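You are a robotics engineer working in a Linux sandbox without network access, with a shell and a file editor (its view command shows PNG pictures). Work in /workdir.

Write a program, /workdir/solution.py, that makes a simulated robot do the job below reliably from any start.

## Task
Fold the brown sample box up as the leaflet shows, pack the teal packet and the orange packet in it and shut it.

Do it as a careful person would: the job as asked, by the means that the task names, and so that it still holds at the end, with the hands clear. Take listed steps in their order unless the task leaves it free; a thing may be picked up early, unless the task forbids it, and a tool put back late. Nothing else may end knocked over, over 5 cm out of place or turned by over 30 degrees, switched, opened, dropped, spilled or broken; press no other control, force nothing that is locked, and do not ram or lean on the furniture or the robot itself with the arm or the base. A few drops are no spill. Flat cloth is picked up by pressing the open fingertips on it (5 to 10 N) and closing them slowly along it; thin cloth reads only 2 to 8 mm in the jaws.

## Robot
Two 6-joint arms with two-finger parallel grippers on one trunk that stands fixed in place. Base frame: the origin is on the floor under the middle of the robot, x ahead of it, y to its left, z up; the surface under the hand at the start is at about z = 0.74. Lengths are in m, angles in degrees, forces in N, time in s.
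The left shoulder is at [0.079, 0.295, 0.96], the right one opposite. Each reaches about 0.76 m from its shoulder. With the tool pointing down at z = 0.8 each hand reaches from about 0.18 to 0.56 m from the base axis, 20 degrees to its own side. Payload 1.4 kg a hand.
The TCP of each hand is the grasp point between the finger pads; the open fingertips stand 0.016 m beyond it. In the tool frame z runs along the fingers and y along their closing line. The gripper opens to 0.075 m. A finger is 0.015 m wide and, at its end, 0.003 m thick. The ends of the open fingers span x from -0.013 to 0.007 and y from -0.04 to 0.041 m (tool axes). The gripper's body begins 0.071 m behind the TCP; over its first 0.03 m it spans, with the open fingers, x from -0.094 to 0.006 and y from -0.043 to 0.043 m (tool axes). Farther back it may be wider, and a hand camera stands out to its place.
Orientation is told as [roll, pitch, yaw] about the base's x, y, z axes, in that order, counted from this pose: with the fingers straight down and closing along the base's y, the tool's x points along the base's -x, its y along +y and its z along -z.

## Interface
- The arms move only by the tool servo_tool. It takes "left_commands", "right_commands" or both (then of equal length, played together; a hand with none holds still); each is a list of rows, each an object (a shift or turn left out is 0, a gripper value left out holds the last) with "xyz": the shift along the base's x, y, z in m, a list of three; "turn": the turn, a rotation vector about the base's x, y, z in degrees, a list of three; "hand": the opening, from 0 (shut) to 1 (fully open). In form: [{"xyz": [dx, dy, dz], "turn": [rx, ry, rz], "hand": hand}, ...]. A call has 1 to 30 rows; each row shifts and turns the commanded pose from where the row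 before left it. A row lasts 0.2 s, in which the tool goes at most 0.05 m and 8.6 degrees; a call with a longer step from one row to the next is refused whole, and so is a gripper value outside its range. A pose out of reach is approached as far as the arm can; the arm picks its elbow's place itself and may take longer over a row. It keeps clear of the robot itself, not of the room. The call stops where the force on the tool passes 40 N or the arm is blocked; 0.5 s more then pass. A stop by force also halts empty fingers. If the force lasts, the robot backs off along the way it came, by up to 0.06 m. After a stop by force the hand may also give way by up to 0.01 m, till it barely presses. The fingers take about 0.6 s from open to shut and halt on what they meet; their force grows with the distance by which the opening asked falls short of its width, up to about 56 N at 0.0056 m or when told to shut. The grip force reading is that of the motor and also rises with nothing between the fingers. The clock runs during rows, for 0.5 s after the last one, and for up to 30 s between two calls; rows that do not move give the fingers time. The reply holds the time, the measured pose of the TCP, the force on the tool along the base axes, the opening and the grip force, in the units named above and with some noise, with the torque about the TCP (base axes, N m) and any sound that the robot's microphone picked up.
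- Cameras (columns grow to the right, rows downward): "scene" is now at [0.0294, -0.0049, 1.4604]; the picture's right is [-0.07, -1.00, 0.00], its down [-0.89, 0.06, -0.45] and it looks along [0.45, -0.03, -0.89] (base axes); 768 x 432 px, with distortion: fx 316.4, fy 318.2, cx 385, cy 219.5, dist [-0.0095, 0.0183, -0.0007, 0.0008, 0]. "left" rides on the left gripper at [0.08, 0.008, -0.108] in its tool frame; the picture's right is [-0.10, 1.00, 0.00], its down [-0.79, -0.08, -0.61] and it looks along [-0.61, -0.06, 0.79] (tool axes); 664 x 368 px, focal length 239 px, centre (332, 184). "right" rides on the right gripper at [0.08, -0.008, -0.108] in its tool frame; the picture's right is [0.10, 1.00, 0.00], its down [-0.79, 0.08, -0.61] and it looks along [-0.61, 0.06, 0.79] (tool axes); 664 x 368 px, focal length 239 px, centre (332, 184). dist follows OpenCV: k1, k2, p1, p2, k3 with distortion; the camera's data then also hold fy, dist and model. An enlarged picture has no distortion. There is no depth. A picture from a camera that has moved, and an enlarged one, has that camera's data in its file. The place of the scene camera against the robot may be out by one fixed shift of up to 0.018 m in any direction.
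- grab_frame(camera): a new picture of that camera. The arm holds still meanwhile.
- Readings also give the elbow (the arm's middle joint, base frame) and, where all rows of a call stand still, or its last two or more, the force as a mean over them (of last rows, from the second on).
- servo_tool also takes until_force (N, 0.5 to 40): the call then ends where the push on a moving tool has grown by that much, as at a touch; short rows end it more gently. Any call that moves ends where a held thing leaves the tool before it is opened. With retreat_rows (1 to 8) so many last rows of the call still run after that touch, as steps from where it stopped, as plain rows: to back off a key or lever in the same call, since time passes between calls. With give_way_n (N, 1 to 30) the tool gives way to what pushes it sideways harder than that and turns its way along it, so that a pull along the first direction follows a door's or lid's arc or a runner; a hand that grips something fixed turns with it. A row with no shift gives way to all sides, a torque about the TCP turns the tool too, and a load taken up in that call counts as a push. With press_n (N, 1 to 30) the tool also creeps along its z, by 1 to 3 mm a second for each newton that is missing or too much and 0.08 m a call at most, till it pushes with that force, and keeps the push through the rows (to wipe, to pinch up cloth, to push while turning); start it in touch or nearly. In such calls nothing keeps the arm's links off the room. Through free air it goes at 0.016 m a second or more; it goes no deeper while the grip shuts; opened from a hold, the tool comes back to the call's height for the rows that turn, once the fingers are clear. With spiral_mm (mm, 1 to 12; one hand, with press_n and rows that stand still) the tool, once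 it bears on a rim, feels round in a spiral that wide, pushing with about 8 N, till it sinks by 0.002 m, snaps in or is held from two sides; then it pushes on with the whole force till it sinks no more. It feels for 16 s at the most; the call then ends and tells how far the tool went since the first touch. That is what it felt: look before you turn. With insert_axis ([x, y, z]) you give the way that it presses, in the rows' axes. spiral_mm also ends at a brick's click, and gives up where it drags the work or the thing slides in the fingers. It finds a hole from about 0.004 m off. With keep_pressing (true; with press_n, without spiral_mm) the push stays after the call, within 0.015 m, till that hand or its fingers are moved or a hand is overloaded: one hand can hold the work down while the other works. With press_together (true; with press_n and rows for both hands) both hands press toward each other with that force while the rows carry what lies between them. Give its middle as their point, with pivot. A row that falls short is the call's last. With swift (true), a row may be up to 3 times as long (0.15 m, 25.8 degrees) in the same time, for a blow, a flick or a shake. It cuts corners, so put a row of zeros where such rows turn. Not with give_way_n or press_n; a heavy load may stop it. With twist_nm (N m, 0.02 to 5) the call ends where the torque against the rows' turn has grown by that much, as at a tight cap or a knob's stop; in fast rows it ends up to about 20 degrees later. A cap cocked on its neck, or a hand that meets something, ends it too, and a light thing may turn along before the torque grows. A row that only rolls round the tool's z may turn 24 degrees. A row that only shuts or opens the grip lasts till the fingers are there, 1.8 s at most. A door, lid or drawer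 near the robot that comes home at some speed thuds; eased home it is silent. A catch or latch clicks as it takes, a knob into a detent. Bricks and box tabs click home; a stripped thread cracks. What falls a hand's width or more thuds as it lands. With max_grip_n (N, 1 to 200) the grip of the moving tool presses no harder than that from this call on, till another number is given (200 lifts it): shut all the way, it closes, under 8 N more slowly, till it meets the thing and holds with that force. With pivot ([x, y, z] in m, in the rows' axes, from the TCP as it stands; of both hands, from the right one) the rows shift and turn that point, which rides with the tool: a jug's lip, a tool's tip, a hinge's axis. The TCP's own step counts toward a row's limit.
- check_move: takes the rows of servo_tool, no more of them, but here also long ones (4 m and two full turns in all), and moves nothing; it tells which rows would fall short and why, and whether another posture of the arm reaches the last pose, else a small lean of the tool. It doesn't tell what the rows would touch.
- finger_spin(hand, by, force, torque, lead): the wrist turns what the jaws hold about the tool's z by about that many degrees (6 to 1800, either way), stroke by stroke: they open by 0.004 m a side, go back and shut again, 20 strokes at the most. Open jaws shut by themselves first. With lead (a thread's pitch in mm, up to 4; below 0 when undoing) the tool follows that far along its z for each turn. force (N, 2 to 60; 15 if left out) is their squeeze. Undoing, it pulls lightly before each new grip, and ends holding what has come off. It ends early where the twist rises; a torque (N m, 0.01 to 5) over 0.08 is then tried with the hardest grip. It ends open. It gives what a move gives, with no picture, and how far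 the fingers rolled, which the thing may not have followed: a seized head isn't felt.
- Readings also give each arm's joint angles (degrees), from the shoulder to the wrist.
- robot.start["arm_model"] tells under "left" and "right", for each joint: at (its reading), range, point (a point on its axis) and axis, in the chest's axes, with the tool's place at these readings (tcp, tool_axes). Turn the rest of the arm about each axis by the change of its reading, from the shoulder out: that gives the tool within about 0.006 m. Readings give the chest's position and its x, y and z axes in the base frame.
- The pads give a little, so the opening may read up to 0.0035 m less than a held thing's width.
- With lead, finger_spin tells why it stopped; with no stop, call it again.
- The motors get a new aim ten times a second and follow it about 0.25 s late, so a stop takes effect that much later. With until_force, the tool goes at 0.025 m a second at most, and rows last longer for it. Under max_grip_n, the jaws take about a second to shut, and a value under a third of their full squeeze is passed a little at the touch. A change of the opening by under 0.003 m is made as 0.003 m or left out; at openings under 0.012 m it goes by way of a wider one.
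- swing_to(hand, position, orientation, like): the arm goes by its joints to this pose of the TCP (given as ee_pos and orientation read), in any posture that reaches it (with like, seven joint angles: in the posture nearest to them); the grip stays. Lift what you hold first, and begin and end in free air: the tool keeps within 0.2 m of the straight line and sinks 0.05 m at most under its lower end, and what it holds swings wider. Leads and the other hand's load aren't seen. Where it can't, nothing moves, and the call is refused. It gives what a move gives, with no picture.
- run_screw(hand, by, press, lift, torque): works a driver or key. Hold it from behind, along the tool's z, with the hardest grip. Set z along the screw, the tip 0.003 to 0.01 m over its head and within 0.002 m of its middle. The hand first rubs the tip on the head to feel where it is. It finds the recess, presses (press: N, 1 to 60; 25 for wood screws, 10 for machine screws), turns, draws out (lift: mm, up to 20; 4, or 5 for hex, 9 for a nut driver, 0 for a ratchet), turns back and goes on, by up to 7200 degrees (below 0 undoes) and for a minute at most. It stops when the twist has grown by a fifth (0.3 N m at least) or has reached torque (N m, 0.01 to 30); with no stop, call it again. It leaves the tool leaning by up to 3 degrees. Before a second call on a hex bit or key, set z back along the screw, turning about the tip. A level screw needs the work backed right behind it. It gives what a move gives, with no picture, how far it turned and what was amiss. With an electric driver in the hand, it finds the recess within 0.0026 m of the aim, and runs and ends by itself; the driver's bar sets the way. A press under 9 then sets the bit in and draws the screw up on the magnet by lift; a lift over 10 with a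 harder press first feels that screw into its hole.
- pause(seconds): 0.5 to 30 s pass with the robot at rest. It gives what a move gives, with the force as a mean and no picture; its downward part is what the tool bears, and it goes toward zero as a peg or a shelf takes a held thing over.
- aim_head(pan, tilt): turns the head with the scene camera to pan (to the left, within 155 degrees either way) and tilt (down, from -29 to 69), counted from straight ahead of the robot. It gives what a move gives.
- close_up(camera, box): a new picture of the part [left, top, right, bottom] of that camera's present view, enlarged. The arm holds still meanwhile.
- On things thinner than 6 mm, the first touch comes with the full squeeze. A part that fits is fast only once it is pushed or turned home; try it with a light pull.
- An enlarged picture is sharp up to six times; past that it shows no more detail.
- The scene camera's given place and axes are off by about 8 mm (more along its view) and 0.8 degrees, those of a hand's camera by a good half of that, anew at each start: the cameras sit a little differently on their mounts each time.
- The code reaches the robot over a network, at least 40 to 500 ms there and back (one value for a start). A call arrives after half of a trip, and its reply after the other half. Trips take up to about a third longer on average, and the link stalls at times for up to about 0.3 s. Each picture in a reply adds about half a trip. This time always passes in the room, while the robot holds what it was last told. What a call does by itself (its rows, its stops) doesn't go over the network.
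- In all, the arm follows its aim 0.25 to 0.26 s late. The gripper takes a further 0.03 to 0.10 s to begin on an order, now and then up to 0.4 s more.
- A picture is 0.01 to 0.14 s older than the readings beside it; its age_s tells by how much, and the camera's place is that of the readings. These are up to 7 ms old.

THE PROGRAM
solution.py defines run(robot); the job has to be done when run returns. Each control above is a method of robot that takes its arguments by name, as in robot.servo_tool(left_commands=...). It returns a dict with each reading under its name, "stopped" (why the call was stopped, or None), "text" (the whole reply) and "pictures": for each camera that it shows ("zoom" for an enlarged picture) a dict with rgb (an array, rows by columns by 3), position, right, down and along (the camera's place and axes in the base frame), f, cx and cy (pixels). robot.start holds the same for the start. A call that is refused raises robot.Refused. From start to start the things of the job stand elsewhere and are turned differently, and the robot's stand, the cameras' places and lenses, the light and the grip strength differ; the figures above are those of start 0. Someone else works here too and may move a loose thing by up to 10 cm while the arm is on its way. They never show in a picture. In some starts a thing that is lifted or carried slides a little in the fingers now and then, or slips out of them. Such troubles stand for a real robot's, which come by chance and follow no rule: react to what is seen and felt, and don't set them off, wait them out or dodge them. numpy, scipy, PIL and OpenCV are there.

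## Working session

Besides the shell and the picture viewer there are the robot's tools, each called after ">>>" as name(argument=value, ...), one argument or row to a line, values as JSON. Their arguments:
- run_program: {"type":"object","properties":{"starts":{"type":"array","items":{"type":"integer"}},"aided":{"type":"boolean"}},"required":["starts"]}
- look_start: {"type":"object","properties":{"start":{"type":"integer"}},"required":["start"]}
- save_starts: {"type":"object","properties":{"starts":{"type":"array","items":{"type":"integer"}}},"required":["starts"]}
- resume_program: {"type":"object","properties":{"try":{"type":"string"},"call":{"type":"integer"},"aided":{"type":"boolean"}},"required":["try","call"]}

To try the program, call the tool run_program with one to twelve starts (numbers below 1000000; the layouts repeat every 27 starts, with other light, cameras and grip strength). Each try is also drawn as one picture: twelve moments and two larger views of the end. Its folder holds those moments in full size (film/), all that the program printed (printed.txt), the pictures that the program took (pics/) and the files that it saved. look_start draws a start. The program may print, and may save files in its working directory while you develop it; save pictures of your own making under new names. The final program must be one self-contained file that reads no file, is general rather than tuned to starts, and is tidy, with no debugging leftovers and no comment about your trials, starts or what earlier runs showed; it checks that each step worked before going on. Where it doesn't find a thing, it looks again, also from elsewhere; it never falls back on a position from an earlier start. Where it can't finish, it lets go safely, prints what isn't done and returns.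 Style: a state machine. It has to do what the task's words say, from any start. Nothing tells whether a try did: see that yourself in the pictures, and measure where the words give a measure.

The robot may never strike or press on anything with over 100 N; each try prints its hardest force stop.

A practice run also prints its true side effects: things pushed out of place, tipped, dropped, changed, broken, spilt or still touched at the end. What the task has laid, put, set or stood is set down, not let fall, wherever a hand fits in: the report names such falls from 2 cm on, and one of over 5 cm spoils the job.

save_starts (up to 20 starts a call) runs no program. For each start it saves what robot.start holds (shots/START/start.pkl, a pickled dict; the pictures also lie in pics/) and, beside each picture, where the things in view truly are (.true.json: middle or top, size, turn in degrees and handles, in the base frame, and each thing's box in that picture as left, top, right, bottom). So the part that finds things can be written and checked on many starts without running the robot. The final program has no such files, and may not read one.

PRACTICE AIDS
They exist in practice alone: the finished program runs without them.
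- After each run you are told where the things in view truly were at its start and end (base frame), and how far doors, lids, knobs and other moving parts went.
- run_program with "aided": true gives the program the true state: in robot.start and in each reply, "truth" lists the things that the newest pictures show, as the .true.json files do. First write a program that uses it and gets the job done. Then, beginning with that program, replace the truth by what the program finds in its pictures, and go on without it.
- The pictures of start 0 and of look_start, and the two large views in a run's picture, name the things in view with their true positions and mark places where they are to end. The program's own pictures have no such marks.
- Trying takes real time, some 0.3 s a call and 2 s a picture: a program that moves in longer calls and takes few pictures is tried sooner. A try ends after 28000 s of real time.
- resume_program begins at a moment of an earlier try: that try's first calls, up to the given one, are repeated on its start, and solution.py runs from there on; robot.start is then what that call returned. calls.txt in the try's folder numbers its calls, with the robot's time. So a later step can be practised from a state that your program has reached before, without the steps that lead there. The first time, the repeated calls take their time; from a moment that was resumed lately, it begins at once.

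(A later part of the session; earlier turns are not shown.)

```bash
cd /workdir && sed -n 1,420p src/i_job.py
```

```text
# ---------------------------------------------------------------- the job

SAG = 12
DOUBLE_WALL = 9.5 * MM
FOLDED_FRONT = {"front": 90, "top": 82, "inner": 98, **dict.fromkeys(SIDES + EARS, 90)}
SQUARE_SIDE, SQUARE_EAR, SQUARE_WING = 80, 81, 87
FLUSH = 4.5
TUCKING_GAPE = 29
FLATTENING = [(47, 50), (45, 15), (21, 17), (3, 25), (-8, 24), (-16, 21), (-22, 16), (-25, 10)]
GRIP_DEPTH = 11
PACKET_GRIP = 8
PACKET_GRIPS = [turn(ACROSS, lean) @ axes(-UP, flip * ACROSS) for lean, flip in ((15, -1), (0, 1), (27, -1))]
SETTING_DOWN = [(22, 80), (22, 40), (32, 30), (28, 19.5 - GRIP_DEPTH)]
LID_ASTRAY = {"back": 30, "lid": 30, "flap": 60}
MOST_TRIES = {"decide": 200, "recover": 30}


def setting_down(half, arm, R):
    """The stroke that puts a packet into one half of the box, with a finger sliding down close to the side wall."""
    return Stroke(arm, [(half * x, 5, z, 0, 54) for x, z in SETTING_DOWN], R)


class Job(Bench):
    """The state machine. Each state does one step, looks at the result and returns the next state."""

    def __init__(self, robot):
        super().__init__(robot)
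        self.tries = Counter()
        self.calibrated = False
        self.pressed = False
        self.order = list(COLOURS)
        self.laid = set()

    def survey(self):
        self.reset_aims()
        for pan, tilt in ((0, 58), (-20, 52), (20, 52)):
            self.rig.call("aim_head", pan=pan, tilt=tilt)
            self.overview = self.rig.view("scene")
            fit = self.spot(Carton.lying(0.4, 0.0, 0.0), {})
            if fit.match > 0.2:
                self.carton = fit.carton
                self.take_stock()
                return self.calibrate
        raise Trouble("the blank is not to be seen")

    def spot(self, carton, doubt):
        """The best fit of a carton folded like this one, anywhere in the overview."""
        guesses = brown_guesses(carton, self.overview)
        view = self.close_view(np.vstack([guess.corners() for guess in guesses]))
        return max((measured(guess, [view], doubt) for guess in guesses), key=lambda fit: fit.evidence)

    def take_stock(self):
        """Find the table's edges, the packets and the other things in the overview."""
        self.corner = table_corner(self.overview, self.carton)
        view = self.close_view(TABLE_TOP)
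        found = {colour: find_packet(view, colour) or find_packet(self.overview, colour) for colour in COLOURS}
        self.packets = {colour: pose for colour, pose in found.items() if pose}
        known = [self.carton.corners([name]) for name in NAMES] + [p(PACKET_CORNERS) for p in self.packets.values()]
        self.things = other_things(self.overview, self.corner, known)

    def calibrate(self):
        calibration = Calibration(self.rig, self.carton)
        before = self.close_view(self.carton.corners())
        calibration.sight(before, (8, 6, 4, 3, 2, 1.5))
        for arm in self.rig.arms:
            obstacles = self.obstacles(arm).plus(self.carton.dots() + 0.02 * UP)
            options = [joints for far in (0.25, 0.33) for y in (-40, 30, 90)
                       for joints in self.lookouts(arm, self.carton.at(0, y), obstacles, 0.025, 40, far)]
            chosen = options[:1]
            while len(chosen) < 9:
                chosen.append(max(options, key=lambda q: min(np.linalg.norm((q - c)[3:] * [1, 1, 0.6]) for c in chosen)))
            for joints in sorted(chosen, key=lambda q: q[5]):
                self.travel(arm, joints, WIDE, obstacles)
                calibration.sight(self.rig.view(arm.name), (28, 20, 14, 10, 7, 5, 3, 2, 1.5))
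                calibration.solve()
            self.park(arm)
        for view in list(calibration.sightings):
            calibration.sight(view, (8, 6, 4, 3, 2, 1.5))
        calibration.solve()
        self.carton = calibration.carton
        before.place(self.rig.camera_of(before))
        then, now = (measured(self.carton, [view], {}).carton for view in (before, self.close_view(self.carton.corners())))
        if np.abs(then.corners() - now.corners()).max() > 5 * MM:
            raise Trouble("the blank was moved meanwhile")
        self.overview = self.rig.view("scene")
        self.take_stock()
        self.calibrated = True
        return self.decide

    def lacking(self):
        """The states whose work is still to be done, in the leaflet's order."""
        angles = self.carton.angles

        def least(names):
            return min(angles[name] for name in names)

        standing = not self.locked and angles["front"] > 75
        tucked = self.carton.gape < 16 and angles["flap"] > 72
        work = [(self.lay_flat, self.carton.tilt > 10),
                (self.first_side, angles[self.right_side()] < 30 and abs(abs(self.carton.yaw) - 90) < 50),
                (self.turn_round, angles["side+"] < 30),
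                (self.second_side, angles["side-"] < 30),
                (self.square_side, least(SIDES) < SQUARE_SIDE and max(angles[name] for name in EARS) < 30),
                (self.turn_ear, not self.locked and least(EARS) < SQUARE_EAR),
                (self.raise_front, angles["front"] < 30),
                (self.press_front, standing and self.tries["press_front"] < 2 * self.tries["lock_front"]),
                (self.lock_front, not self.locked),
                (self.raise_back, angles["back"] < 25),
                (self.raise_wing, least(WINGS) < 35),
                (self.square_wing, not tucked and least(WINGS) < SQUARE_WING),
                (self.bend_flap, angles["flap"] < 35),
                (self.bend_lid, angles["lid"] < 26),
                (self.reseat, set(self.packed) - self.laid),
                (self.pack, len(self.packed) < len(COLOURS)),
                (self.shut, not tucked),
                (self.press_home, not self.pressed or self.carton.gape > FLUSH)]
        return [state for state, lacks in work if lacks]

    def decide(self):
        return [*self.lacking(), self.finish][0]

    def lay_flat(self):
        """Set the carton, which has tipped over a crease, back on its base."""
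        walls = [self.wall_pinches(arm, name) for arm in self.rig.arms for name in SIDES]
        plan = [self.carton, self.carton.resting(False)]
        options = max(walls, key=lambda options: best_pinch(options, plan, self.surroundings(), self.carton)[1])
        self.lead(options[0].arm, self.grasp(options, plan)[-1], press=0)
        self.let_go(options[0].arm)
        self.look()
        return self.decide

    def right_side(self):
        return "side+" if self.carton.yaw < 0 else "side-"

    def first_side(self):
        """Slide the side that faces right over the table's edge, where it can be pinched, and raise it."""
        name = self.right_side()
        options = pinches(self.right, name, [23], [0, -20, 20, -35, 35], range(-60, 31, 10))

        def best(carton):
            plans = [[carton.bent({name: first}), carton.bent({name: 50}), carton.moved(Pose([0, 0.03, 0])).bent({name: 100})]
                     for first in (12, 22)]
            return easiest(plans, lambda plan, _: best_pinch(options, plan, self.surroundings(), carton, 0.9)[1], 0.9)

        plan, score = best(self.carton)
        if score > 0.7:
            self.overbend(self.right, self.grasp(options, plan), 100, 0)
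            return self.decide
        x, y, _ = self.carton.pose.p
        shifts = [np.array([np.clip(x, 0.39, 0.42) - x, self.corner[1] + inside * MM - y, 0]) for inside in range(85, 45, -5)]
        shift = feasible(easiest(shifts, lambda shift, _: best(self.carton.moved(Pose(shift)))[1], 0.9), "pinch a side")
        far = -20 if name == "side+" else 20
        self.drag([self.right], [(far, y, 1.5) for y in (30, 0, -30)], shift - [0, 6 * MM, 0])
        return self.decide

    def turn_round(self):
        """Turn a blank whose lid points at the robot, by the side that stands."""
        if self.carton.angles["side-"] < 70:
            return self.square_side
        if self.carton.yaw > 0:
            self.carry(Carton.lying(0.44, self.corner[1] + 0.14, 175))
        self.carry(Carton.lying(0.41, self.corner[1] + 0.07, -100))
        return self.decide

    def second_side(self):
        """Tip the blank by its right side, so that the left hand can pinch the other side."""
        if self.carton.angles["side+"] < 45:
            return self.square_side
        holds = pinches(self.right, "side+", [23], [0], SQUARE_FIRST)
        grips = pinches(self.left, "side-", [23], [0, -20, 20], range(-30, 61, 10))

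        def tipping(carton):
            return [carton, carton.pitched(262, 18).bent({"side+": carton.angles["side+"] - SAG})]

        def raising(tipped):
            flat = tipped.pitched(262, -tipped.tilt).laid()
            return [tipped.bent({"side-": 15}), flat.bent({"side-": 50}), flat.bent({"side-": 100})]

        def rate(carton):
            plan = tipping(carton)
            score = best_pinch(grips, raising(plan[-1]), self.surroundings(), plan[-1], 0.9)[1]
            score = min(score, (carton.at(0, 250)[1] - self.corner[1]) / 0.02)
            return min(score, best_pinch(holds, plan, self.surroundings(), carton, 0.9)[1]) if score > 0 else score

        self.arrange(rate, yaws=range(-120, -59, 10))
        self.lead(self.right, *self.grasp(holds, tipping(self.carton))[1:], press=0)
        self.stand_by(self.left)
        self.look(**{"side+": 4})
        plan = self.grasp(grips, raising(self.carton))
        self.let_go(self.right)
        self.park(self.right)
        self.overbend(self.left, plan, 100, 0)
        self.look(**{"side+": 6})
        return self.decide

    def square_side(self):
        """Hold a side over the base for so long that it stays upright."""
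        def way(arm, name):
            return (pinches(arm, name, [33], [0], sorted(range(-40, 41, 10), key=abs)),
                    lambda carton: [carton, carton.bent({name: 135})])

        ways = [way(arm, name) for arm in (self.right, self.left) for name in SIDES
                if 30 <= self.carton.angles[name] < SQUARE_SIDE]
        self.overbend(*self.prepare(ways), 139, 60, least=151)
        return self.decide

    def turn_ear(self):
        """Turn in an ear, bearing on the far end of its side (harder if it is half in) so that the blank stays put."""
        def bearing(name):
            return 5 if self.carton.angles[name] < 20 else 9

        def way(arm, name):
            down, end = (1 if name in ("front ear+", "back ear-") else -1), (1 if "back" in name else -1)

            def plan_for(carton):
                upright = carton.bent({PANELS[name].parent: 89})
                return [upright] + [c.pitched(58 * end, -bearing(name) * end) for c in (upright, upright.bent({name: 149}))]

            return pinches(arm, name, [45, 48], [3 * down], down * np.array([90, 75, 105, 60])), plan_for

        arm, plan = self.prepare([way(arm, name) for name in EARS if self.carton.angles[name] < SQUARE_EAR
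                                  for arm in (self.right, self.left)])
        self.overbend(arm, plan, 153, 15, bearing(self.held[arm].name) * MM)
        return self.decide

    def roll(self, name, rest):
        """Fold a wall up by rolling the carton over that crease and back, so that the table does the bending."""
        y = PANELS[name].pivot[1] / MM

        def plan_for(carton):
            return [carton.pitched(y, np.sign(y) * a).bent({name: max(a, carton.angles[name])})
                    for a in 88 - np.abs(steps(-88, 88, 11))]

        arm, plan = self.prepare([(self.wall_pinches(arm, side), plan_for)
                                  for arm in (self.right, self.left) for side in SIDES])
        self.unsure = {name: 40}
        self.lead(arm, *plan[1:9], press=6 * MM)
        self.rig.wait(10)
        self.lead(arm, *plan[9:], press=2 * MM)
        self.carton = self.carton.bent({name: rest})
        self.let_go(arm)
        self.look(**{name: 12})
        return self.decide

    def raise_front(self):
        return self.roll("front", 49)

    def folding_keys(self):
        """The way (y, z, tilt, opening) by which the inner wall is brought up, over the ears and down.

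        While it is straight, the back of the inner finger pushes it. Once it is bent, the outer finger raises the front.
        """
        now = Carton(Pose(), self.carton.angles)
        up = now.bent({"front": 90, "top": now.angles["top"] + 15})
        start, way = now.bent({"front": now.angles["front"] - 20}), []
        if now.angles["top"] + now.angles["inner"] < 60:
            for state in through([start, up, up.bent({"top": 92, "inner": 18})], 15):
                face, edge = (state.on("inner", 0, -116.5 - out, -2)[1:] / MM for out in (31, 45))
                z = min(face[1], edge[1] - 17) if edge[0] < face[0] else face[1]
                way.append((min(face[0], edge[0] - 0.36 * (edge[1] - z)) - 25, z, 0, 46))
            way.insert(0, (min(way[0][0], now.on("inner", 0, -164.5)[1] / MM - 39), *way[0][1:]))
        else:
            for state, tilt in [(state, 35) for state in between(start, up)] + [(up, 22), (up, 10)]:
                way.append((*state.on("front", 0, -100, -2)[1:] / MM + 33 * toward(tilt)[:2], tilt, 66))
        y, z, tilt, opening = way[0]
        return [(*[y, z] + 40 * toward(90 + tilt)[:2], tilt, opening), *way, (-50, 27, 0, 46), (-47, 22, 0, 32), (-49, 14, 0, 26)]

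    def wall_press(self, arm, joints, carton):
        """The other hand's easiest way onto the top of the front wall, beside the arm that pinches it."""
        edgewise = itertools.product([-58], (0, -20, -35), (45, 30, 60), (0, 180, 35, 215, -35, 145))
        flatwise = [(-58 + 8 * np.sign(across), across, along, spin)
                    for across in (-50, -60, 50, 60) for along in (0, 20, 35) for spin in (90, 270)]
        presses = [Press(self.rig.other(arm), [(end * 55, y, 51 + z, 0, 0) for z in (HOVER, -3)],
                         turn(ACROSS, across) @ turn(ALONG, end * along) @ axes(-UP, toward(spin)))
                   for y, across, along, spin in [*edgewise, *flatwise] for end in (1, -1)]
        return best_helper(presses, arm, [joints], PINCHED, carton.pose, self.surroundings())

    def folding_team(self, carton):
        pushes = [push for x in (0, -22, 22)
                  for push in strokes(self.rig.arms, [(x, *key) for key in self.folding_keys()])]
        holds = pins(self.rig.arms, [(x, y, 1.5) for y in (95, 135, 175) for x in (0, -40, 40)
                                     if (carton.at(x, y)[:2] - self.corner).min() > 0.012])
        spared = carton.dots([name for name in NAMES if "front" not in name and name not in ("top", "inner")])

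        def pressing(push):
            return self.wall_press(push.arm, push.arm.joints_for(push.on(carton.pose)[-1][0]), carton)[1]

        return best_team(pushes, holds, carton.pose, self.surroundings(), (spared, carton.dots()), pressing)

    def lock_front(self):
        """Fold the inner wall down and pinch it to the front wall, while the other hand presses its tabs home."""
        push, hold = self.team_up(self.folding_team)
        arm = push.arm
        self.begin(hold, self.carton.pose)
        self.begin(push, self.carton.pose)
        self.confirm()
        self.pin(hold, self.carton.pose, BEAR_DOWN)
        keys = push.on(self.carton.pose)
        self.rig.follow(arm, [keys[0][0]])
        self.rig.settle(arm)
        self.unsure = {"front": 30, "inner": 30}
        for opening, stage in itertools.groupby(keys, key=lambda key: key[1]):
            self.rig.grip(arm, opening, max_grip_n=15)
            self.rig.insist(arm, [pose for pose, _ in stage], np.eye(3) if opening > 0.04 else [UP], 0.045, 5 * MM)
        self.held[arm] = Pinch(arm, "front", 0, 0, 0, 1)
        self.pinch_walls(arm, keys[-1][0])
        self.carton = self.carton.bent(FOLDED_FRONT)
        self.let_go(hold.arm)
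        if not self.locked:
            self.press_tabs(arm)
        self.let_go(arm)
        self.look()
        return self.decide

    def pinch_walls(self, arm, pose):
        """Squeeze the inner wall against the front wall, easing upward if its tabs catch on the base."""
        for rise in (0, 7, 14):
            self.rig.follow(arm, [pose + rise * MM * UP])
            self.rig.squeeze(arm, DOUBLE_WALL, 30)
            if arm.width < 14 * MM:
                break
        self.rig.follow(arm, [pose + -LEAN_ON * UP])
        if not self.locked:
            self.rig.squeeze(arm, 0.0, 30)
        if not 7 * MM < arm.width < 14 * MM:
            raise Trouble("the inner wall did not fold down")

    def press_tabs(self, arm):
        """Press on the top of the front wall, which that arm pinches, and work its fingers till the tabs click."""
        press, score = self.wall_press(arm, arm.joints, self.carton)
        if score < -0.7:
            raise Trouble("the top of the front wall is out of reach")
        self.begin(press, self.carton.pose)
        self.confirm()
        self.unsure = {"front": 30, "inner": 30}
        self.pin(press, self.carton.pose)
        for force in (10, 15, 21, 28):
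            if not self.locked:
                self.rig.bear_down(press.arm, force)
            for opening in (DOUBLE_WALL + 3.5 * MM, DOUBLE_WALL, 0.0):
                if not self.locked:
                    self.rig.squeeze(arm, opening, 30)
        self.rig.bear_down(press.arm, 0)
        if not self.locked:
            raise Trouble("the tabs did not click home")
        self.let_go(press.arm)

    def press_front(self):
        """Press on the inner crease of a front wall that stands by itself, with its tabs in the mouths of their slots."""
        y = (-56, -54, -58)[self.tries["press_front"] % 3 - 1]
        presses = [Press(arm, [(0, y, 51 + z, 0, 0) for z in (HOVER, -3)],
                         turn(ACROSS, -8) @ turn(ALONG, along) @ axes(-UP, flip * ACROSS))
                   for along in (0, 15, -15, 30, -30) for arm in self.rig.arms for flip in (1, -1)]
        self.arrange(lambda carton: best_stroke(presses, carton.pose, self.surroundings())[1])
        press = feasible(best_stroke(presses, self.carton.pose, self.surroundings()), "press on the front wall")
        self.begin(press, self.carton.pose)
        self.confirm()
        self.unsure = {"front": 30, "inner": 30}
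        self.pin(press, self.carton.pose)
        for force in (12, 18, 24, 30):
            if not self.locked:
                self.rig.bear_down(press.arm, force)
                self.rig.wait(2)
        self.rig.bear_down(press.arm, 0)
        if not self.locked:
            raise Trouble("the tabs did not click home")
        self.let_go(press.arm)
        self.look()
        return self.decide

    def raise_back(self):
        return self.roll("back", 38)

    def bend_on_lid(self, names, peak, most, dwell, yaws):
        def way(arm, name):
            end = -1 if name == "wing-" else 1
            return (pinches(arm, name, [22], -end * np.array([20, 5]), end * np.array([15, 0, 30, -15, 45, -30])),
                    lambda carton: [carton.bent({name: max(12, carton.angles[name])}), carton.bent({name: peak})])

        ways = [way(arm, name) for name in names for arm in (self.right, self.left)]
        self.overbend(*self.prepare(ways, yaws=yaws), most, dwell, 3 * MM)
        return self.decide

    def raise_wing(self):
        return self.bend_on_lid([n for n in WINGS if self.carton.angles[n] < 35], 105, 115, 0, range(-150, -29, 15))

    def wing_team(self, name, carton):
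        """The strokes for folding a wing flat onto the lid and for pressing the lid onto the table meanwhile."""
        end, back = (1 if name == "wing+" else -1), carton.angles["back"]
        keys = [(end * (67.2 + out), 180, z, 0, 0) for out, z in FLATTENING]
        pushes = [Stroke(arm, keys, turn(ACROSS, along) @ turn(ALONG, end * lean) @ axes(-UP, toward(spin)))
                  for along in (0, 15, -15, 30, -30) for lean in (25, 15) for spin in (0, 180, 30, 210, -30, 150)
                  for arm in self.rig.arms]
        holds = [Stroke(arm, [(-end * x, 61.5 + out * toward(a)[0], HOVER + out * toward(a)[1], 0, 0)
                              for a in steps(back + 8, 0, 12)], R)
                 for R in downward((15, 28, 40)) if end * R[0, 2] > 0.1
                 for arm in self.rig.arms for x, out in ((30, 115), (30, 85))]
        tipped = carton.resting(True)
        frame = tipped.frames["back"]
        spared = tipped.dots([other for other in NAMES if other != name]), tipped.dots()
        team, score = best_team(pushes, holds, frame, self.surroundings(), spared)
        return team, min(score, (frame([0, 0.19, 0])[:2] - self.corner).min() / 0.03)

    def square_wing(self):
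        """Fold each wing flat onto the lid, so that it springs back to a little past square."""
        names = [name for name in WINGS if self.carton.angles[name] < SQUARE_WING]
        self.arrange(lambda carton: min(self.wing_team(name, carton)[1] for name in names), range(-165, -14, 15))
        for name in names:
            push, hold = feasible(self.wing_team(name, self.carton), f"fold the {name} flat")
            tipped = self.carton.resting(True)
            self.begin(hold, tipped.frames["back"])
            poses = [pose for pose, _ in hold.on(tipped.frames["back"])]
            self.rig.follow(hold.arm, [*poses, poses[-1] + -(HOVER * MM + BEAR_DOWN) * UP], 0.2)
            self.carton = tipped
            self.begin(push, tipped.frames["back"])
            self.look()
            poses = [pose for pose, _ in push.on(self.carton.frames["back"])]
            self.rig.follow(push.arm, poses[:2])
```

```bash
cd /workdir && cat src/f_rig.py; cat dev/x.py
```

```text
# ---------------------------------------------------------------- keeping clear

TRUNK = np.array([[x, y, z] for x in (-0.1, 0.145) for y in (-0.36, 0.36) for z in (0.86, 0.9)])
TRUNK_FRONT = 0.165
ROOMY = 0.02
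ELBOW_ROOM = 0.012
NOTHING = np.zeros((0, 3))


class Obstacles:
    """The table, the robot's trunk, a cloud of points on the things and one on the other arm."""

    def __init__(self, corner, points=NOTHING, rival=NOTHING):
        self.corner, self.points, self.rival = corner, points, rival

    def plus(self, *clouds):
        return Obstacles(self.corner, np.vstack([self.points, *clouds]), self.rival)

    def beside(self, arm, postures, opening):
        """With that arm in each of these postures."""
        bodies = [body for joints in postures for body in arm.bodies(joints, opening)]
        return Obstacles(self.corner, self.points, np.vstack([self.rival, *bodies]))

    def above_table(self, points):
        return np.max([points[:, 2] - TABLE, self.corner[0] - points[:, 0], self.corner[1] - points[:, 1]], axis=0)

    def gaps(self, arm, joints, opening):
        """How far the fingers, and the rest of the arm, keep clear."""
        pose, links = arm.pose_of(joints), arm.links(joints)
        skin = hand_skin(pose, opening)
        fixed = np.minimum(self.above_table(skin), skin[:, 0] - TRUNK_FRONT)
        count = 2 * len(FINGER_SKIN)
        beyond = np.minimum(self.above_table(links), (links - TRUNK[-1])[:, ::2].max(1)) - LINK_RADII
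        found = [(fixed[:count].min(), min(fixed[count:].min(), beyond.min()))]
        for points, room in ((self.points, 0.0), (self.rival, ELBOW_ROOM)):
            fingers, body = hand_gaps(pose, opening, points)
            found.append((fingers - room, min(body, (cdist(points, links) - LINK_RADII).min(initial=1.0)) - room))
        return np.min(found, axis=0)

    def gap(self, arm, joints, opening):
        return min(self.gaps(arm, joints, opening))


def route(arm, goal, obstacles, opening):
    """A path of joints from where the arm is to the goal that keeps clear of the obstacles."""
    ends = [(arm.pose_of(q), obstacles.gap(arm, q, opening)) for q in (arm.wanted, goal)]
    rng = np.random.default_rng(0)

    def clear(joints, care):
        pose = arm.pose_of(joints)
        needed = min(care * ROOMY, *(gap - 2 * MM + care * 0.15 * max(0.0, pose.apart(end)[0] - 0.01) for end, gap in ends))
        return obstacles.gap(arm, joints, opening) > needed

    def above(pose, joints, daring):
        lifted = arm.joints_for(pose.back(rng.uniform(0, 0.08)) + UP * rng.uniform(0, 0.14)
                                + rng.normal(0, 0.08 * daring, 3))
        if spare(lifted) < 2:
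            lifted = joints - [0, rng.uniform(4, 25), 0, 0, 0, 0]
        return bounded(lifted + rng.normal(0, 8 * daring, 6))

    found = []
    for attempt in range(1500):
        stations = [arm.wanted, goal]
        if attempt:
            stations[1:1] = [above(pose, q, min(1.0, attempt / 200)) for (pose, _), q in zip(ends, stations)]
        if attempt > 30 and attempt % 2:
            stations.insert(2, bounded((stations[1] + stations[2]) / 2 + rng.normal([0, -20, 0, 0, 0, 0], 15)))
        path = np.vstack([steps(a, b, 1.5)[1:] for a, b in zip(stations, stations[1:])])
        if all(clear(q, np.interp(attempt, [400, 1200], [1.0, 0.4])) for q in rng.permutation(path)):
            found.append(path)
        if found and (not attempt or attempt > 400 or len(found) == 3):
            break
    if not found:
        raise Trouble(f"no free way for the {arm.name} arm")
    return min(found, key=len)


# ---------------------------------------------------------------- driving the robot

STILL = {"xyz": [0, 0, 0], "turn": [0, 0, 0]}
GREATEST_LEAD = 0.11


class Rig:
    """The robot with its two arms and three cameras, in true coordinates."""

    def __init__(self, robot):
        self.robot = robot
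        self.left, self.right = self.arms = Arm("left", robot.start), Arm("right", robot.start)
        self.head_mount = Pose()
        self.greys = {}
        self.clicks = 0

    def other(self, arm):
        return self.left if arm is self.right else self.right

    def call(self, name, **arguments):
        try:
            reply = getattr(self.robot, name)(**arguments)
        except self.robot.Refused as refusal:
            raise Trouble(f"{name} was refused: {refusal}") from None
        if "left_ee_pos" in reply:
            for arm in self.arms:
                arm.take(reply)
        self.clicks += sum(line.count("click") for line in reply["text"].splitlines() if line.startswith("heard"))
        return reply

    def play(self, rows, **options):
        """Run each arm's rows together."""
        patience = 10
        while any(rows.values()):
            count = min(30, max(map(len, rows.values())))
            reply = self.call("servo_tool", **options,
                              **{arm.name + "_commands": (own + [STILL] * count)[:count] for arm, own in rows.items()})
            if reply["stopped"]:
                rows = self.after_stop(rows, reply["stopped"], patience)
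            elif "out of reach" in reply["text"]:
                rows = self.after_shortfall(rows, reply["text"], patience)
            else:
                rows = {arm: own[count:] for arm, own in rows.items()}
                continue
            patience -= 1

    def after_stop(self, rows, why, patience):
        """The rows that go on, if all that happened is that card which was only being pushed left the fingers."""
        left = re.search(r"row (\d+) \((\w+) hand\): the held thing left", why)
        if left and patience and not getattr(self, left[2]).holds:
            return {arm: arm.rows_back(rows.get(arm, [])[int(left[1]) - 1:]) for arm in self.arms}
        for arm in self.arms:
            if arm in rows:
                arm.forget_aim()
            else:
                self.call("servo_tool", **{arm.name + "_commands": arm.rows_back([])})
        raise Trouble(f"a move was cut short ({why})")

    def after_shortfall(self, rows, text, patience):
        """The rows that go on, if a row was only just out of reach."""
        shorts = re.findall(r"(left|right) hand out of reach.*?row (\d+).*?short by ([\d.]+) m and ([\d.]+) degrees", text)
        done = min((int(row) for _, row, _, _ in shorts), default=30)
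        rows, slight = {arm: own[done:] for arm, own in rows.items()}, bool(shorts and patience)
        for name, _, distance, angle in shorts:
            arm = getattr(self, name)
            arm.fall_short(rows.get(arm, []), float(distance), float(angle))
            slight &= float(distance) < 0.012 and float(angle) < 6
        if slight:
            return rows
        for arm, rest in rows.items():
            arm.aim, arm.wanted = arm.aim_before(rest), arm.joints
        raise Trouble("a move led out of reach")

    def drive(self, paths, pace=1.0, openings=None):
        """Lead each arm along its path of joints, all ending together; pace 1 is about 0.15 m a second."""
        paths = {arm: np.vstack([arm.wanted, path]) for arm, path in paths.items()}
        lengths = {}
        for arm, path in paths.items():
            poses = [arm.pose_of(q) for q in path]
            strides = np.array([a.apart(b) for a, b in zip(poses, poses[1:])]) / [0.03, 6.0]
            strides = np.maximum(strides.max(1), np.abs(np.diff(path, axis=0)).max(1) / 7)
            lengths[arm] = np.cumsum([0, *(strides + 1e-6)])
        count = math.ceil(max(length[-1] for length in lengths.values()) / pace)
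        rows = {}
        for arm, path in paths.items():
            marks = np.linspace(0, lengths[arm][-1], count + 1)[1:]
            stations = np.column_stack([np.interp(marks, lengths[arm], joint) for joint in path.T])
            rows[arm] = [row for q in stations for row in arm.rows_to(q)]
            if openings and openings.get(arm, arm.opening) != arm.opening:
                widths = steps(arm.opening, openings[arm], 6 * MM)
                for row, width in zip(np.linspace(0, len(rows[arm]) - 1, len(widths)).astype(int), widths):
                    rows[arm][row]["hand"] = width / WIDE
                arm.opening = openings[arm]
        self.play(rows)

    def follow(self, arm, poses, pace=0.5):
        """Lead the tool in straight lines through the poses."""
        self.drive({arm: arm.path_through(poses)}, pace)

    def together(self, keys, pace=0.25):
        """Lead each tool straight to its pose and opening."""
        self.drive({arm: arm.path_through([pose]) for arm, (pose, _) in keys.items()}, pace,
                   {arm: opening for arm, (_, opening) in keys.items()})

    def settle(self, arm, within=1.0 * MM):
        """Take out what the arm, in free air, has fallen short of its goal."""
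        before = np.inf
        for tolerance in [within] * 4 + [within + 2 * MM] * 4:
            distance, angle = arm.pose.apart(arm.goal)
            miss = max(distance, angle / 700)
            if miss < tolerance:
                break
            arm.learn_lag(free=miss < 0.8 * before)
            before = miss
            self.play({arm: arm.rows_to(arm.wanted)})

    def insist(self, arm, poses, ways=np.eye(3), most=0.03, within=2.5 * MM, lead=np.zeros(3)):
        """Get through the poses against what resists in these directions; returns the lead that the aim then has."""
        ways = np.array(ways)
        for pose in poses:
            for _ in range(4):
                self.drive({arm: arm.path_through([pose + lead], most + 0.015)}, 0.3)
                short, before = ways @ (pose.p - arm.pose.p) @ ways, lead
                lead = capped(lead + capped(1.2 * short, 0.012), most)
                if np.linalg.norm(short) < within or np.linalg.norm(lead - before) < 2 * MM:
                    break
        return before

    def bear_down(self, arm, force):
        """Press straight down with fingertips that touch, aiming each joint ahead by what it gives under that force."""
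        turns, give = arm.yielding(arm.joints)
        self.drive({arm: [bounded(arm.joints - min(force, GREATEST_LEAD / give) * turns)]}, 0.15)

    def grip(self, arm, opening, **options):
        arm.opening, arm.holds = opening, False
        self.play({arm: [{**STILL, "hand": opening / WIDE}, STILL]}, **options)

    def hold(self, arm, force, width, tolerance):
        """Shut the fingers; tells whether they now hold something of that width."""
        self.grip(arm, 0.0, max_grip_n=force)
        arm.holds = abs(arm.width - width) < tolerance
        return arm.holds

    def squeeze(self, arm, opening, force):
        """Close the fingers on something that gives, till they have come to rest."""
        self.grip(arm, opening, max_grip_n=force)
        for _ in range(6):
            before = arm.width
            self.wait(1)
            if before - arm.width < 0.3 * MM:
                break

    def wait(self, seconds):
        for part in np.diff(steps(0, seconds, 30)):
            self.call("pause", seconds=float(part))

    def swing(self, arm, joints):
        pose = arm.chain(joints)[3]
        orientation = Rotation.from_matrix(pose.R @ np.diag([-1.0, 1.0, -1.0])).as_euler("xyz", degrees=True)
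        self.call("swing_to", hand=arm.name, position=pose.p.tolist(), orientation=orientation.tolist())
        arm.aim, arm.wanted, arm.way = pose, joints, np.zeros(6)

    def view(self, camera, box=None):
        """A new picture with its camera put in its true place."""
        if box is None:
            picture = self.call("grab_frame", camera=camera)["pictures"][camera]
        else:
            picture = self.call("close_up", camera=camera, box=[int(v) for v in box])["pictures"]["zoom"]
        view = View(picture, self.greys.get(camera, (0.0, 0.05)))
        self.greys.setdefault(camera, view.grey)
        view.arm = next((arm for arm in self.arms if arm.name == camera), None)
        view.given = view.arm.read.inverse() @ view.camera if view.arm else view.camera
        view.joints = view.arm.joints if view.arm else None
        view.place(self.camera_of(view))
        if view.arm:
            view.play = view.arm.play_of(view.position)
        own = len(FINGER) * 2 + 1
        view.hide_behind([TRUNK] + [body for arm in self.arms
                                    for body in arm.bodies(arm.joints, arm.width)[:own if arm is view.arm else None]])
        return view

    def camera_of(self, view):
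        if view.arm is None:
            return view.given @ self.head_mount
        return view.arm.pose_of(view.joints) @ view.given @ view.arm.mount


class Calibration:
    """Finds the errors of the joints' readings and of the cameras' mounts from views of the blank lying still."""

    ARM_DOUBT = [1.0, 2.0, 2.0, 3.0, 3.0, 3.0] + [0.004] * 3 + [0.01] * 3
    DOUBT = np.array(2 * ARM_DOUBT + [0.009] * 3 + [0.012] * 3 + [0.05, 0.05, 10.0])
    SLACK = np.diag([0.7 * MM] * 3 + [0.003] * 3) ** 2

    def __init__(self, rig, carton):
        self.rig, self.first, self.carton = rig, carton, carton
        self.state = np.zeros(len(self.DOUBT))
        self.sightings = {}
        self.put(self.state)

    def put(self, state):
        values = state * self.DOUBT
        for arm, own in zip(self.rig.arms, (values[:12], values[12:24])):
            arm.errors, arm.mount = own[:6], Pose(own[6:9], twist(own[9:]))
        self.rig.head_mount = Pose(values[24:27], twist(values[27:30]))
        return Pose(self.first.pose.p + [*values[30:32], 0], turn(UP, values[32]) @ self.first.pose.R)

    def misfit(self, state):
        blank, misses = self.put(state), []
        for view, (camera, seen, weight) in self.sightings.items():
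            expected = camera @ self.rig.camera_of(view).inverse() @ blank
            miss = weight @ np.concatenate([expected.p - seen.p, cv2.Rodrigues(expected.R @ seen.R.T)[0][:, 0]])
            misses.append(miss / (1 + miss @ miss / 40) ** 0.35)
        return np.concatenate([state, *misses])

    def sight(self, view, reaches):
        """Fit the blank in one view; tells whether it was found there."""
        view.place(self.rig.camera_of(view))
        fit = max((Fit(self.carton, [view], {"shift": 0.02, "turn": 5}, r) for r in (reaches, (4, 3, 2, 1.5, 1.5))),
                  key=lambda fit: fit.match)
        self.sightings.pop(view, None)
        if fit.match > 0.2 and fit.count > 25:
            weight = np.linalg.cholesky(np.linalg.inv(fit.covariance[:6, :6] + self.SLACK)).T
            self.sightings[view] = view.camera, fit.carton.pose, weight
        return view in self.sightings

    def solve(self):
        self.state = least_squares(self.misfit, self.state, method="lm", xtol=1e-4, ftol=1e-5).x
        self.carton = Carton(self.put(self.state))
F0=[None]
def tr(rig,r,*a,**k):
    job=JOB[0]
    if STATE[0]=='shut' and rig.robot.truth and len(job.held)==2:
        c=true_carton(rig.robot,job.carton)
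        if F0[0] is None: F0[0]=c.pose
        f=lambda p:(job.carton.pose.inverse()(p([0,0,TIP]))/MM).round().astype(int)
        say('S',(F0[0].inverse()(c.pose.p)/MM).round().astype(int),round(wrap(c.yaw-heading(F0[0].R[:,0]))),'tilt',round(c.tilt),[round(c.angles[n]) for n in ('back','lid','flap','wing+','wing-')],*[f'{arm.name[0]}{f(arm.pose)}{f(arm.pose)-f(arm.goal)}' for arm in job.held])
    if STATE[0]=='lock_front' and rig.robot.truth and job.unsure.get('inner') and len(a)>1 and a[1]==0.3:
        arm=list(a[0])[0];c=true_carton(rig.robot,job.carton);f=lambda p:(job.carton.pose.inverse()(p([0,0,TIP]))/MM).round().astype(int)
        if F0[0] is None: F0[0]=c.pose
        say('L',(F0[0].inverse()(c.pose.p)/MM)[:2].round().astype(int),arm.name[0],f(arm.pose),f(arm.goal),[round(c.angles[n]) for n in ('side+','front ear+','front','top','inner')],np.round(np.array(rig.robot.last[arm.name+'_contact_force'])@c.pose.R).astype(int),round(c.tilt))
after(Rig,'drive',tr)
STATE=[None]
_step=Job.step
def step_(s,state): STATE[0]=state.__name__;F0[0]=None;return _step(s,state)
Job.step=step_
after(Rig,'bear_down',lambda s,r,arm,f:say('bear',f,s.robot.last[arm.name+'_contact_force'],(JOB[0].carton.pose.inverse()(arm.pose([0,0,TIP]))/MM).round(),T()))
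after(Bench,'nudge',lambda s,r,arm,a:say('nudged',arm.width,T()))
```

```bash
cd /workdir && grep -n -i "nudged\|held\|insist\|STATE\|>>" runs/095_start73/log.txt | head -60 | cut -c1-260
```

```text
25: [162] insist [-3.  0.  2.] lead 13 (391,-97) yaw -98.5 s+=135 s-=48
26: [162] nudged 0.0101 (391,-97) yaw -98.5 s+=135 s-=48
27: [164] held 60 (391,-96) yaw -98.5 s+=136 s-=48
32: [188] insist [-6.  2.  5.] lead 10 (399,-75) yaw -99.7 s+=132 s-=48
33: [188] nudged 0.0101 (399,-75) yaw -99.7 s+=132 s-=48
34: [190] held 60 (399,-75) yaw -99.8 s+=134 s-=48
39: [211] insist [-3.  2.  1.] lead 9 (406,-63) yaw -101.9 s+=134 s-=48
40: [211] nudged 0.0101 (406,-63) yaw -101.9 s+=134 s-=48
41: [213] held 60 (406,-62) yaw -101.6 s+=135 s-=48
46: [239] insist [7. 2. 4.] lead 11 (405,-85) yaw -102.6 s+=80 s-=129
47: [239] nudged 0.0101 (405,-85) yaw -102.6 s+=80 s-=129
48: [241] held 60 (405,-85) yaw -102.5 s+=80 s-=131
53: [266] insist [-4.  2.  4.] lead 12 (419,-58) yaw -106.3 s+=128 s-=75
54: [266] nudged 0.0101 (419,-58) yaw -106.3 s+=128 s-=75
55: [268] held 60 (419,-58) yaw -106.3 s+=130 s-=75
60: [293] insist [-3.  3.  3.] lead 15 (422,-60) yaw -105.0 s+=81 s-=135
61: [293] nudged 0.0101 (422,-60) yaw -105.0 s+=81 s-=135
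62: [295] held 60 (422,-61) yaw -105.0 s+=81 s-=136 fe-=-2 be-=-2
67: [321] insist [-0.  5.  0.] lead 15 (425,-77) yaw -100.9 s+=81 s-=135
68: [321] nudged 0.0101 (425,-77) yaw -100.9 s+=81 s-=135
69: [323] held 60 (425,-78) yaw -100.9 s+=81 s-=136 fe-=-2 be-=-2
74: [350] held 15 (406,-86) yaw -95.3 tilt 3 s+=90 be+=150 s-=80 f=2
83: [395] held 15 (424,-69) yaw -73.3 tilt 2 s+=81 be+=90 s-=89 fe-=149 b=2
88: [418] held 15 (409,-65) yaw -77.2 tilt 4 s+=81 be+=89 s-=89 fe-=89 be-=151 f=2
97: [453] held 15 (425,-74) yaw -124.2 tilt 2 s+=89 fe+=149 be+=89 s-=81 fe-=89 be-=90 b=2
106: [489] held 10 (400,-91) yaw -166.2 tilt 88 s+=83 fe+=89 be+=89 s-=81 fe-=89 be-=90 f=88
133: [545] insist [-0.  1. 19.] lead 45 (419,-110) yaw -137.1 s+=86 fe+=112 be+=89 s-=86 fe-=111 be-=90 f=92 t=60 i=33
138: [550] insist [-0.  4. 23.] lead 36 (419,-110) yaw -137.1 s+=87 fe+=112 be+=89 s-=87 fe-=110 be-=90 f=91 t=63 i=33
143: [555] insist [-0.  3. 30.] lead 36 (419,-110) yaw -137.1 s+=88 fe+=112 be+=89 s-=88 fe-=110 be-=90 f=91 t=63 i=36
162: [603] insist [0. 1. 3.] lead 15 (431,-114) yaw -138.8 tilt 4 s+=82 fe+=89 be+=89 s-=81 fe-=89 be-=90 f=83 t=44 i=18 b=3
165: [606] insist [ 0. -5. -0.] lead 7 (431,-114) yaw -138.8 s+=82 fe+=89 be+=89 s-=81 fe-=89 be-=90 f=71 t=35 i=14
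167: [608] insist [-0. -8.  4.] lead 0 (431,-114) yaw -138.8 s+=82 fe+=89 be+=89 s-=81 fe-=89 be-=90 f=79 t=34 i=18
172: [613] insist [  0. -19.   6.] lead 34 (431,-114) yaw -138.8 s+=82 fe+=89 be+=89 s-=81 fe-=89 be-=90 f=65 t=42 i=21
205: [688] insist [1. 3. 2.] lead 22 (421,-108) yaw -137.0 s+=82 fe+=89 be+=89 s-=84 fe-=89 be-=90 f=86 t=49 i=73
208: [691] insist [-1. -0.  3.] lead 7 (421,-108) yaw -137.0 s+=82 fe+=93 be+=89 s-=86 fe-=93 be-=90 f=91 t=52 i=86
209:   !! 692 servo_tool ['stopped in row 2 (left hand): the held thing left the tool; the comman']
212: [695] insist [ 1. -1.  3.] lead 8 (420,-108) yaw -137.0 be+=89 be-=90
213:   !! 697 servo_tool ['stopped in row 1 (left hand): the held thing left the tool; the comman']
237: [783] held 10 (416,-120) yaw -152.8 tilt 88 b=82 l=4
264: [902] insist [-1. -1.  3.] lead 33 (389,-29) yaw -91.3 tilt 37 b=37 w+=172 w-=52
265: [903] held 8 (389,-29) yaw -91.3 tilt 37 b=37 w+=172 w-=52
268: [936] insist [ 2. -1.  2.] lead 19 (389,-28) yaw -91.2 tilt 37 b=37 w+=103 w-=166
269: [937] held 8 (389,-28) yaw -91.2 tilt 37 b=37 w+=103 w-=168
290: [1042] held 15 (382,-23) yaw -31.1 tilt 36 b=36 l=68 fl=53 w+=105 w-=100
314: [1186] held 60 (375,-31) yaw -29.8 b=90 l=60 fl=53 w+=101 w-=100
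326: [1204] insist [-4. -0. -0.] lead 23 (373,-32) yaw -30.1 b=87 l=63 fl=103 w+=101 w-=100
330: [1209] insist [-6.  6.  1.] lead 3 (374,-34) yaw -31.2 b=90 l=58 fl=110 w+=101 w-=100
332: [1210] insist [-3.  0. -1.] lead 23 (375,-31) yaw -32.6 b=90 l=61 fl=107 w+=101 w-=100
336: [1215] insist [ 6. -3.  0.] lead 15 (375,-32) yaw -32.6 b=90 l=77 fl=118 w+=101 w-=100
339: [1217] insist [-8. -1. -0.] lead 25 (376,-30) yaw -33.3 b=89 l=82 fl=105 w+=101 w-=100
344: [1223] insist [ 1. -2. -1.] lead 4 (374,-34) yaw -33.9 b=87 l=89 fl=90 w+=101 w-=100
351: [1245] held 3 (374,-34) yaw -33.9 b=87 l=92 fl=88 w+=101 w-=100
```

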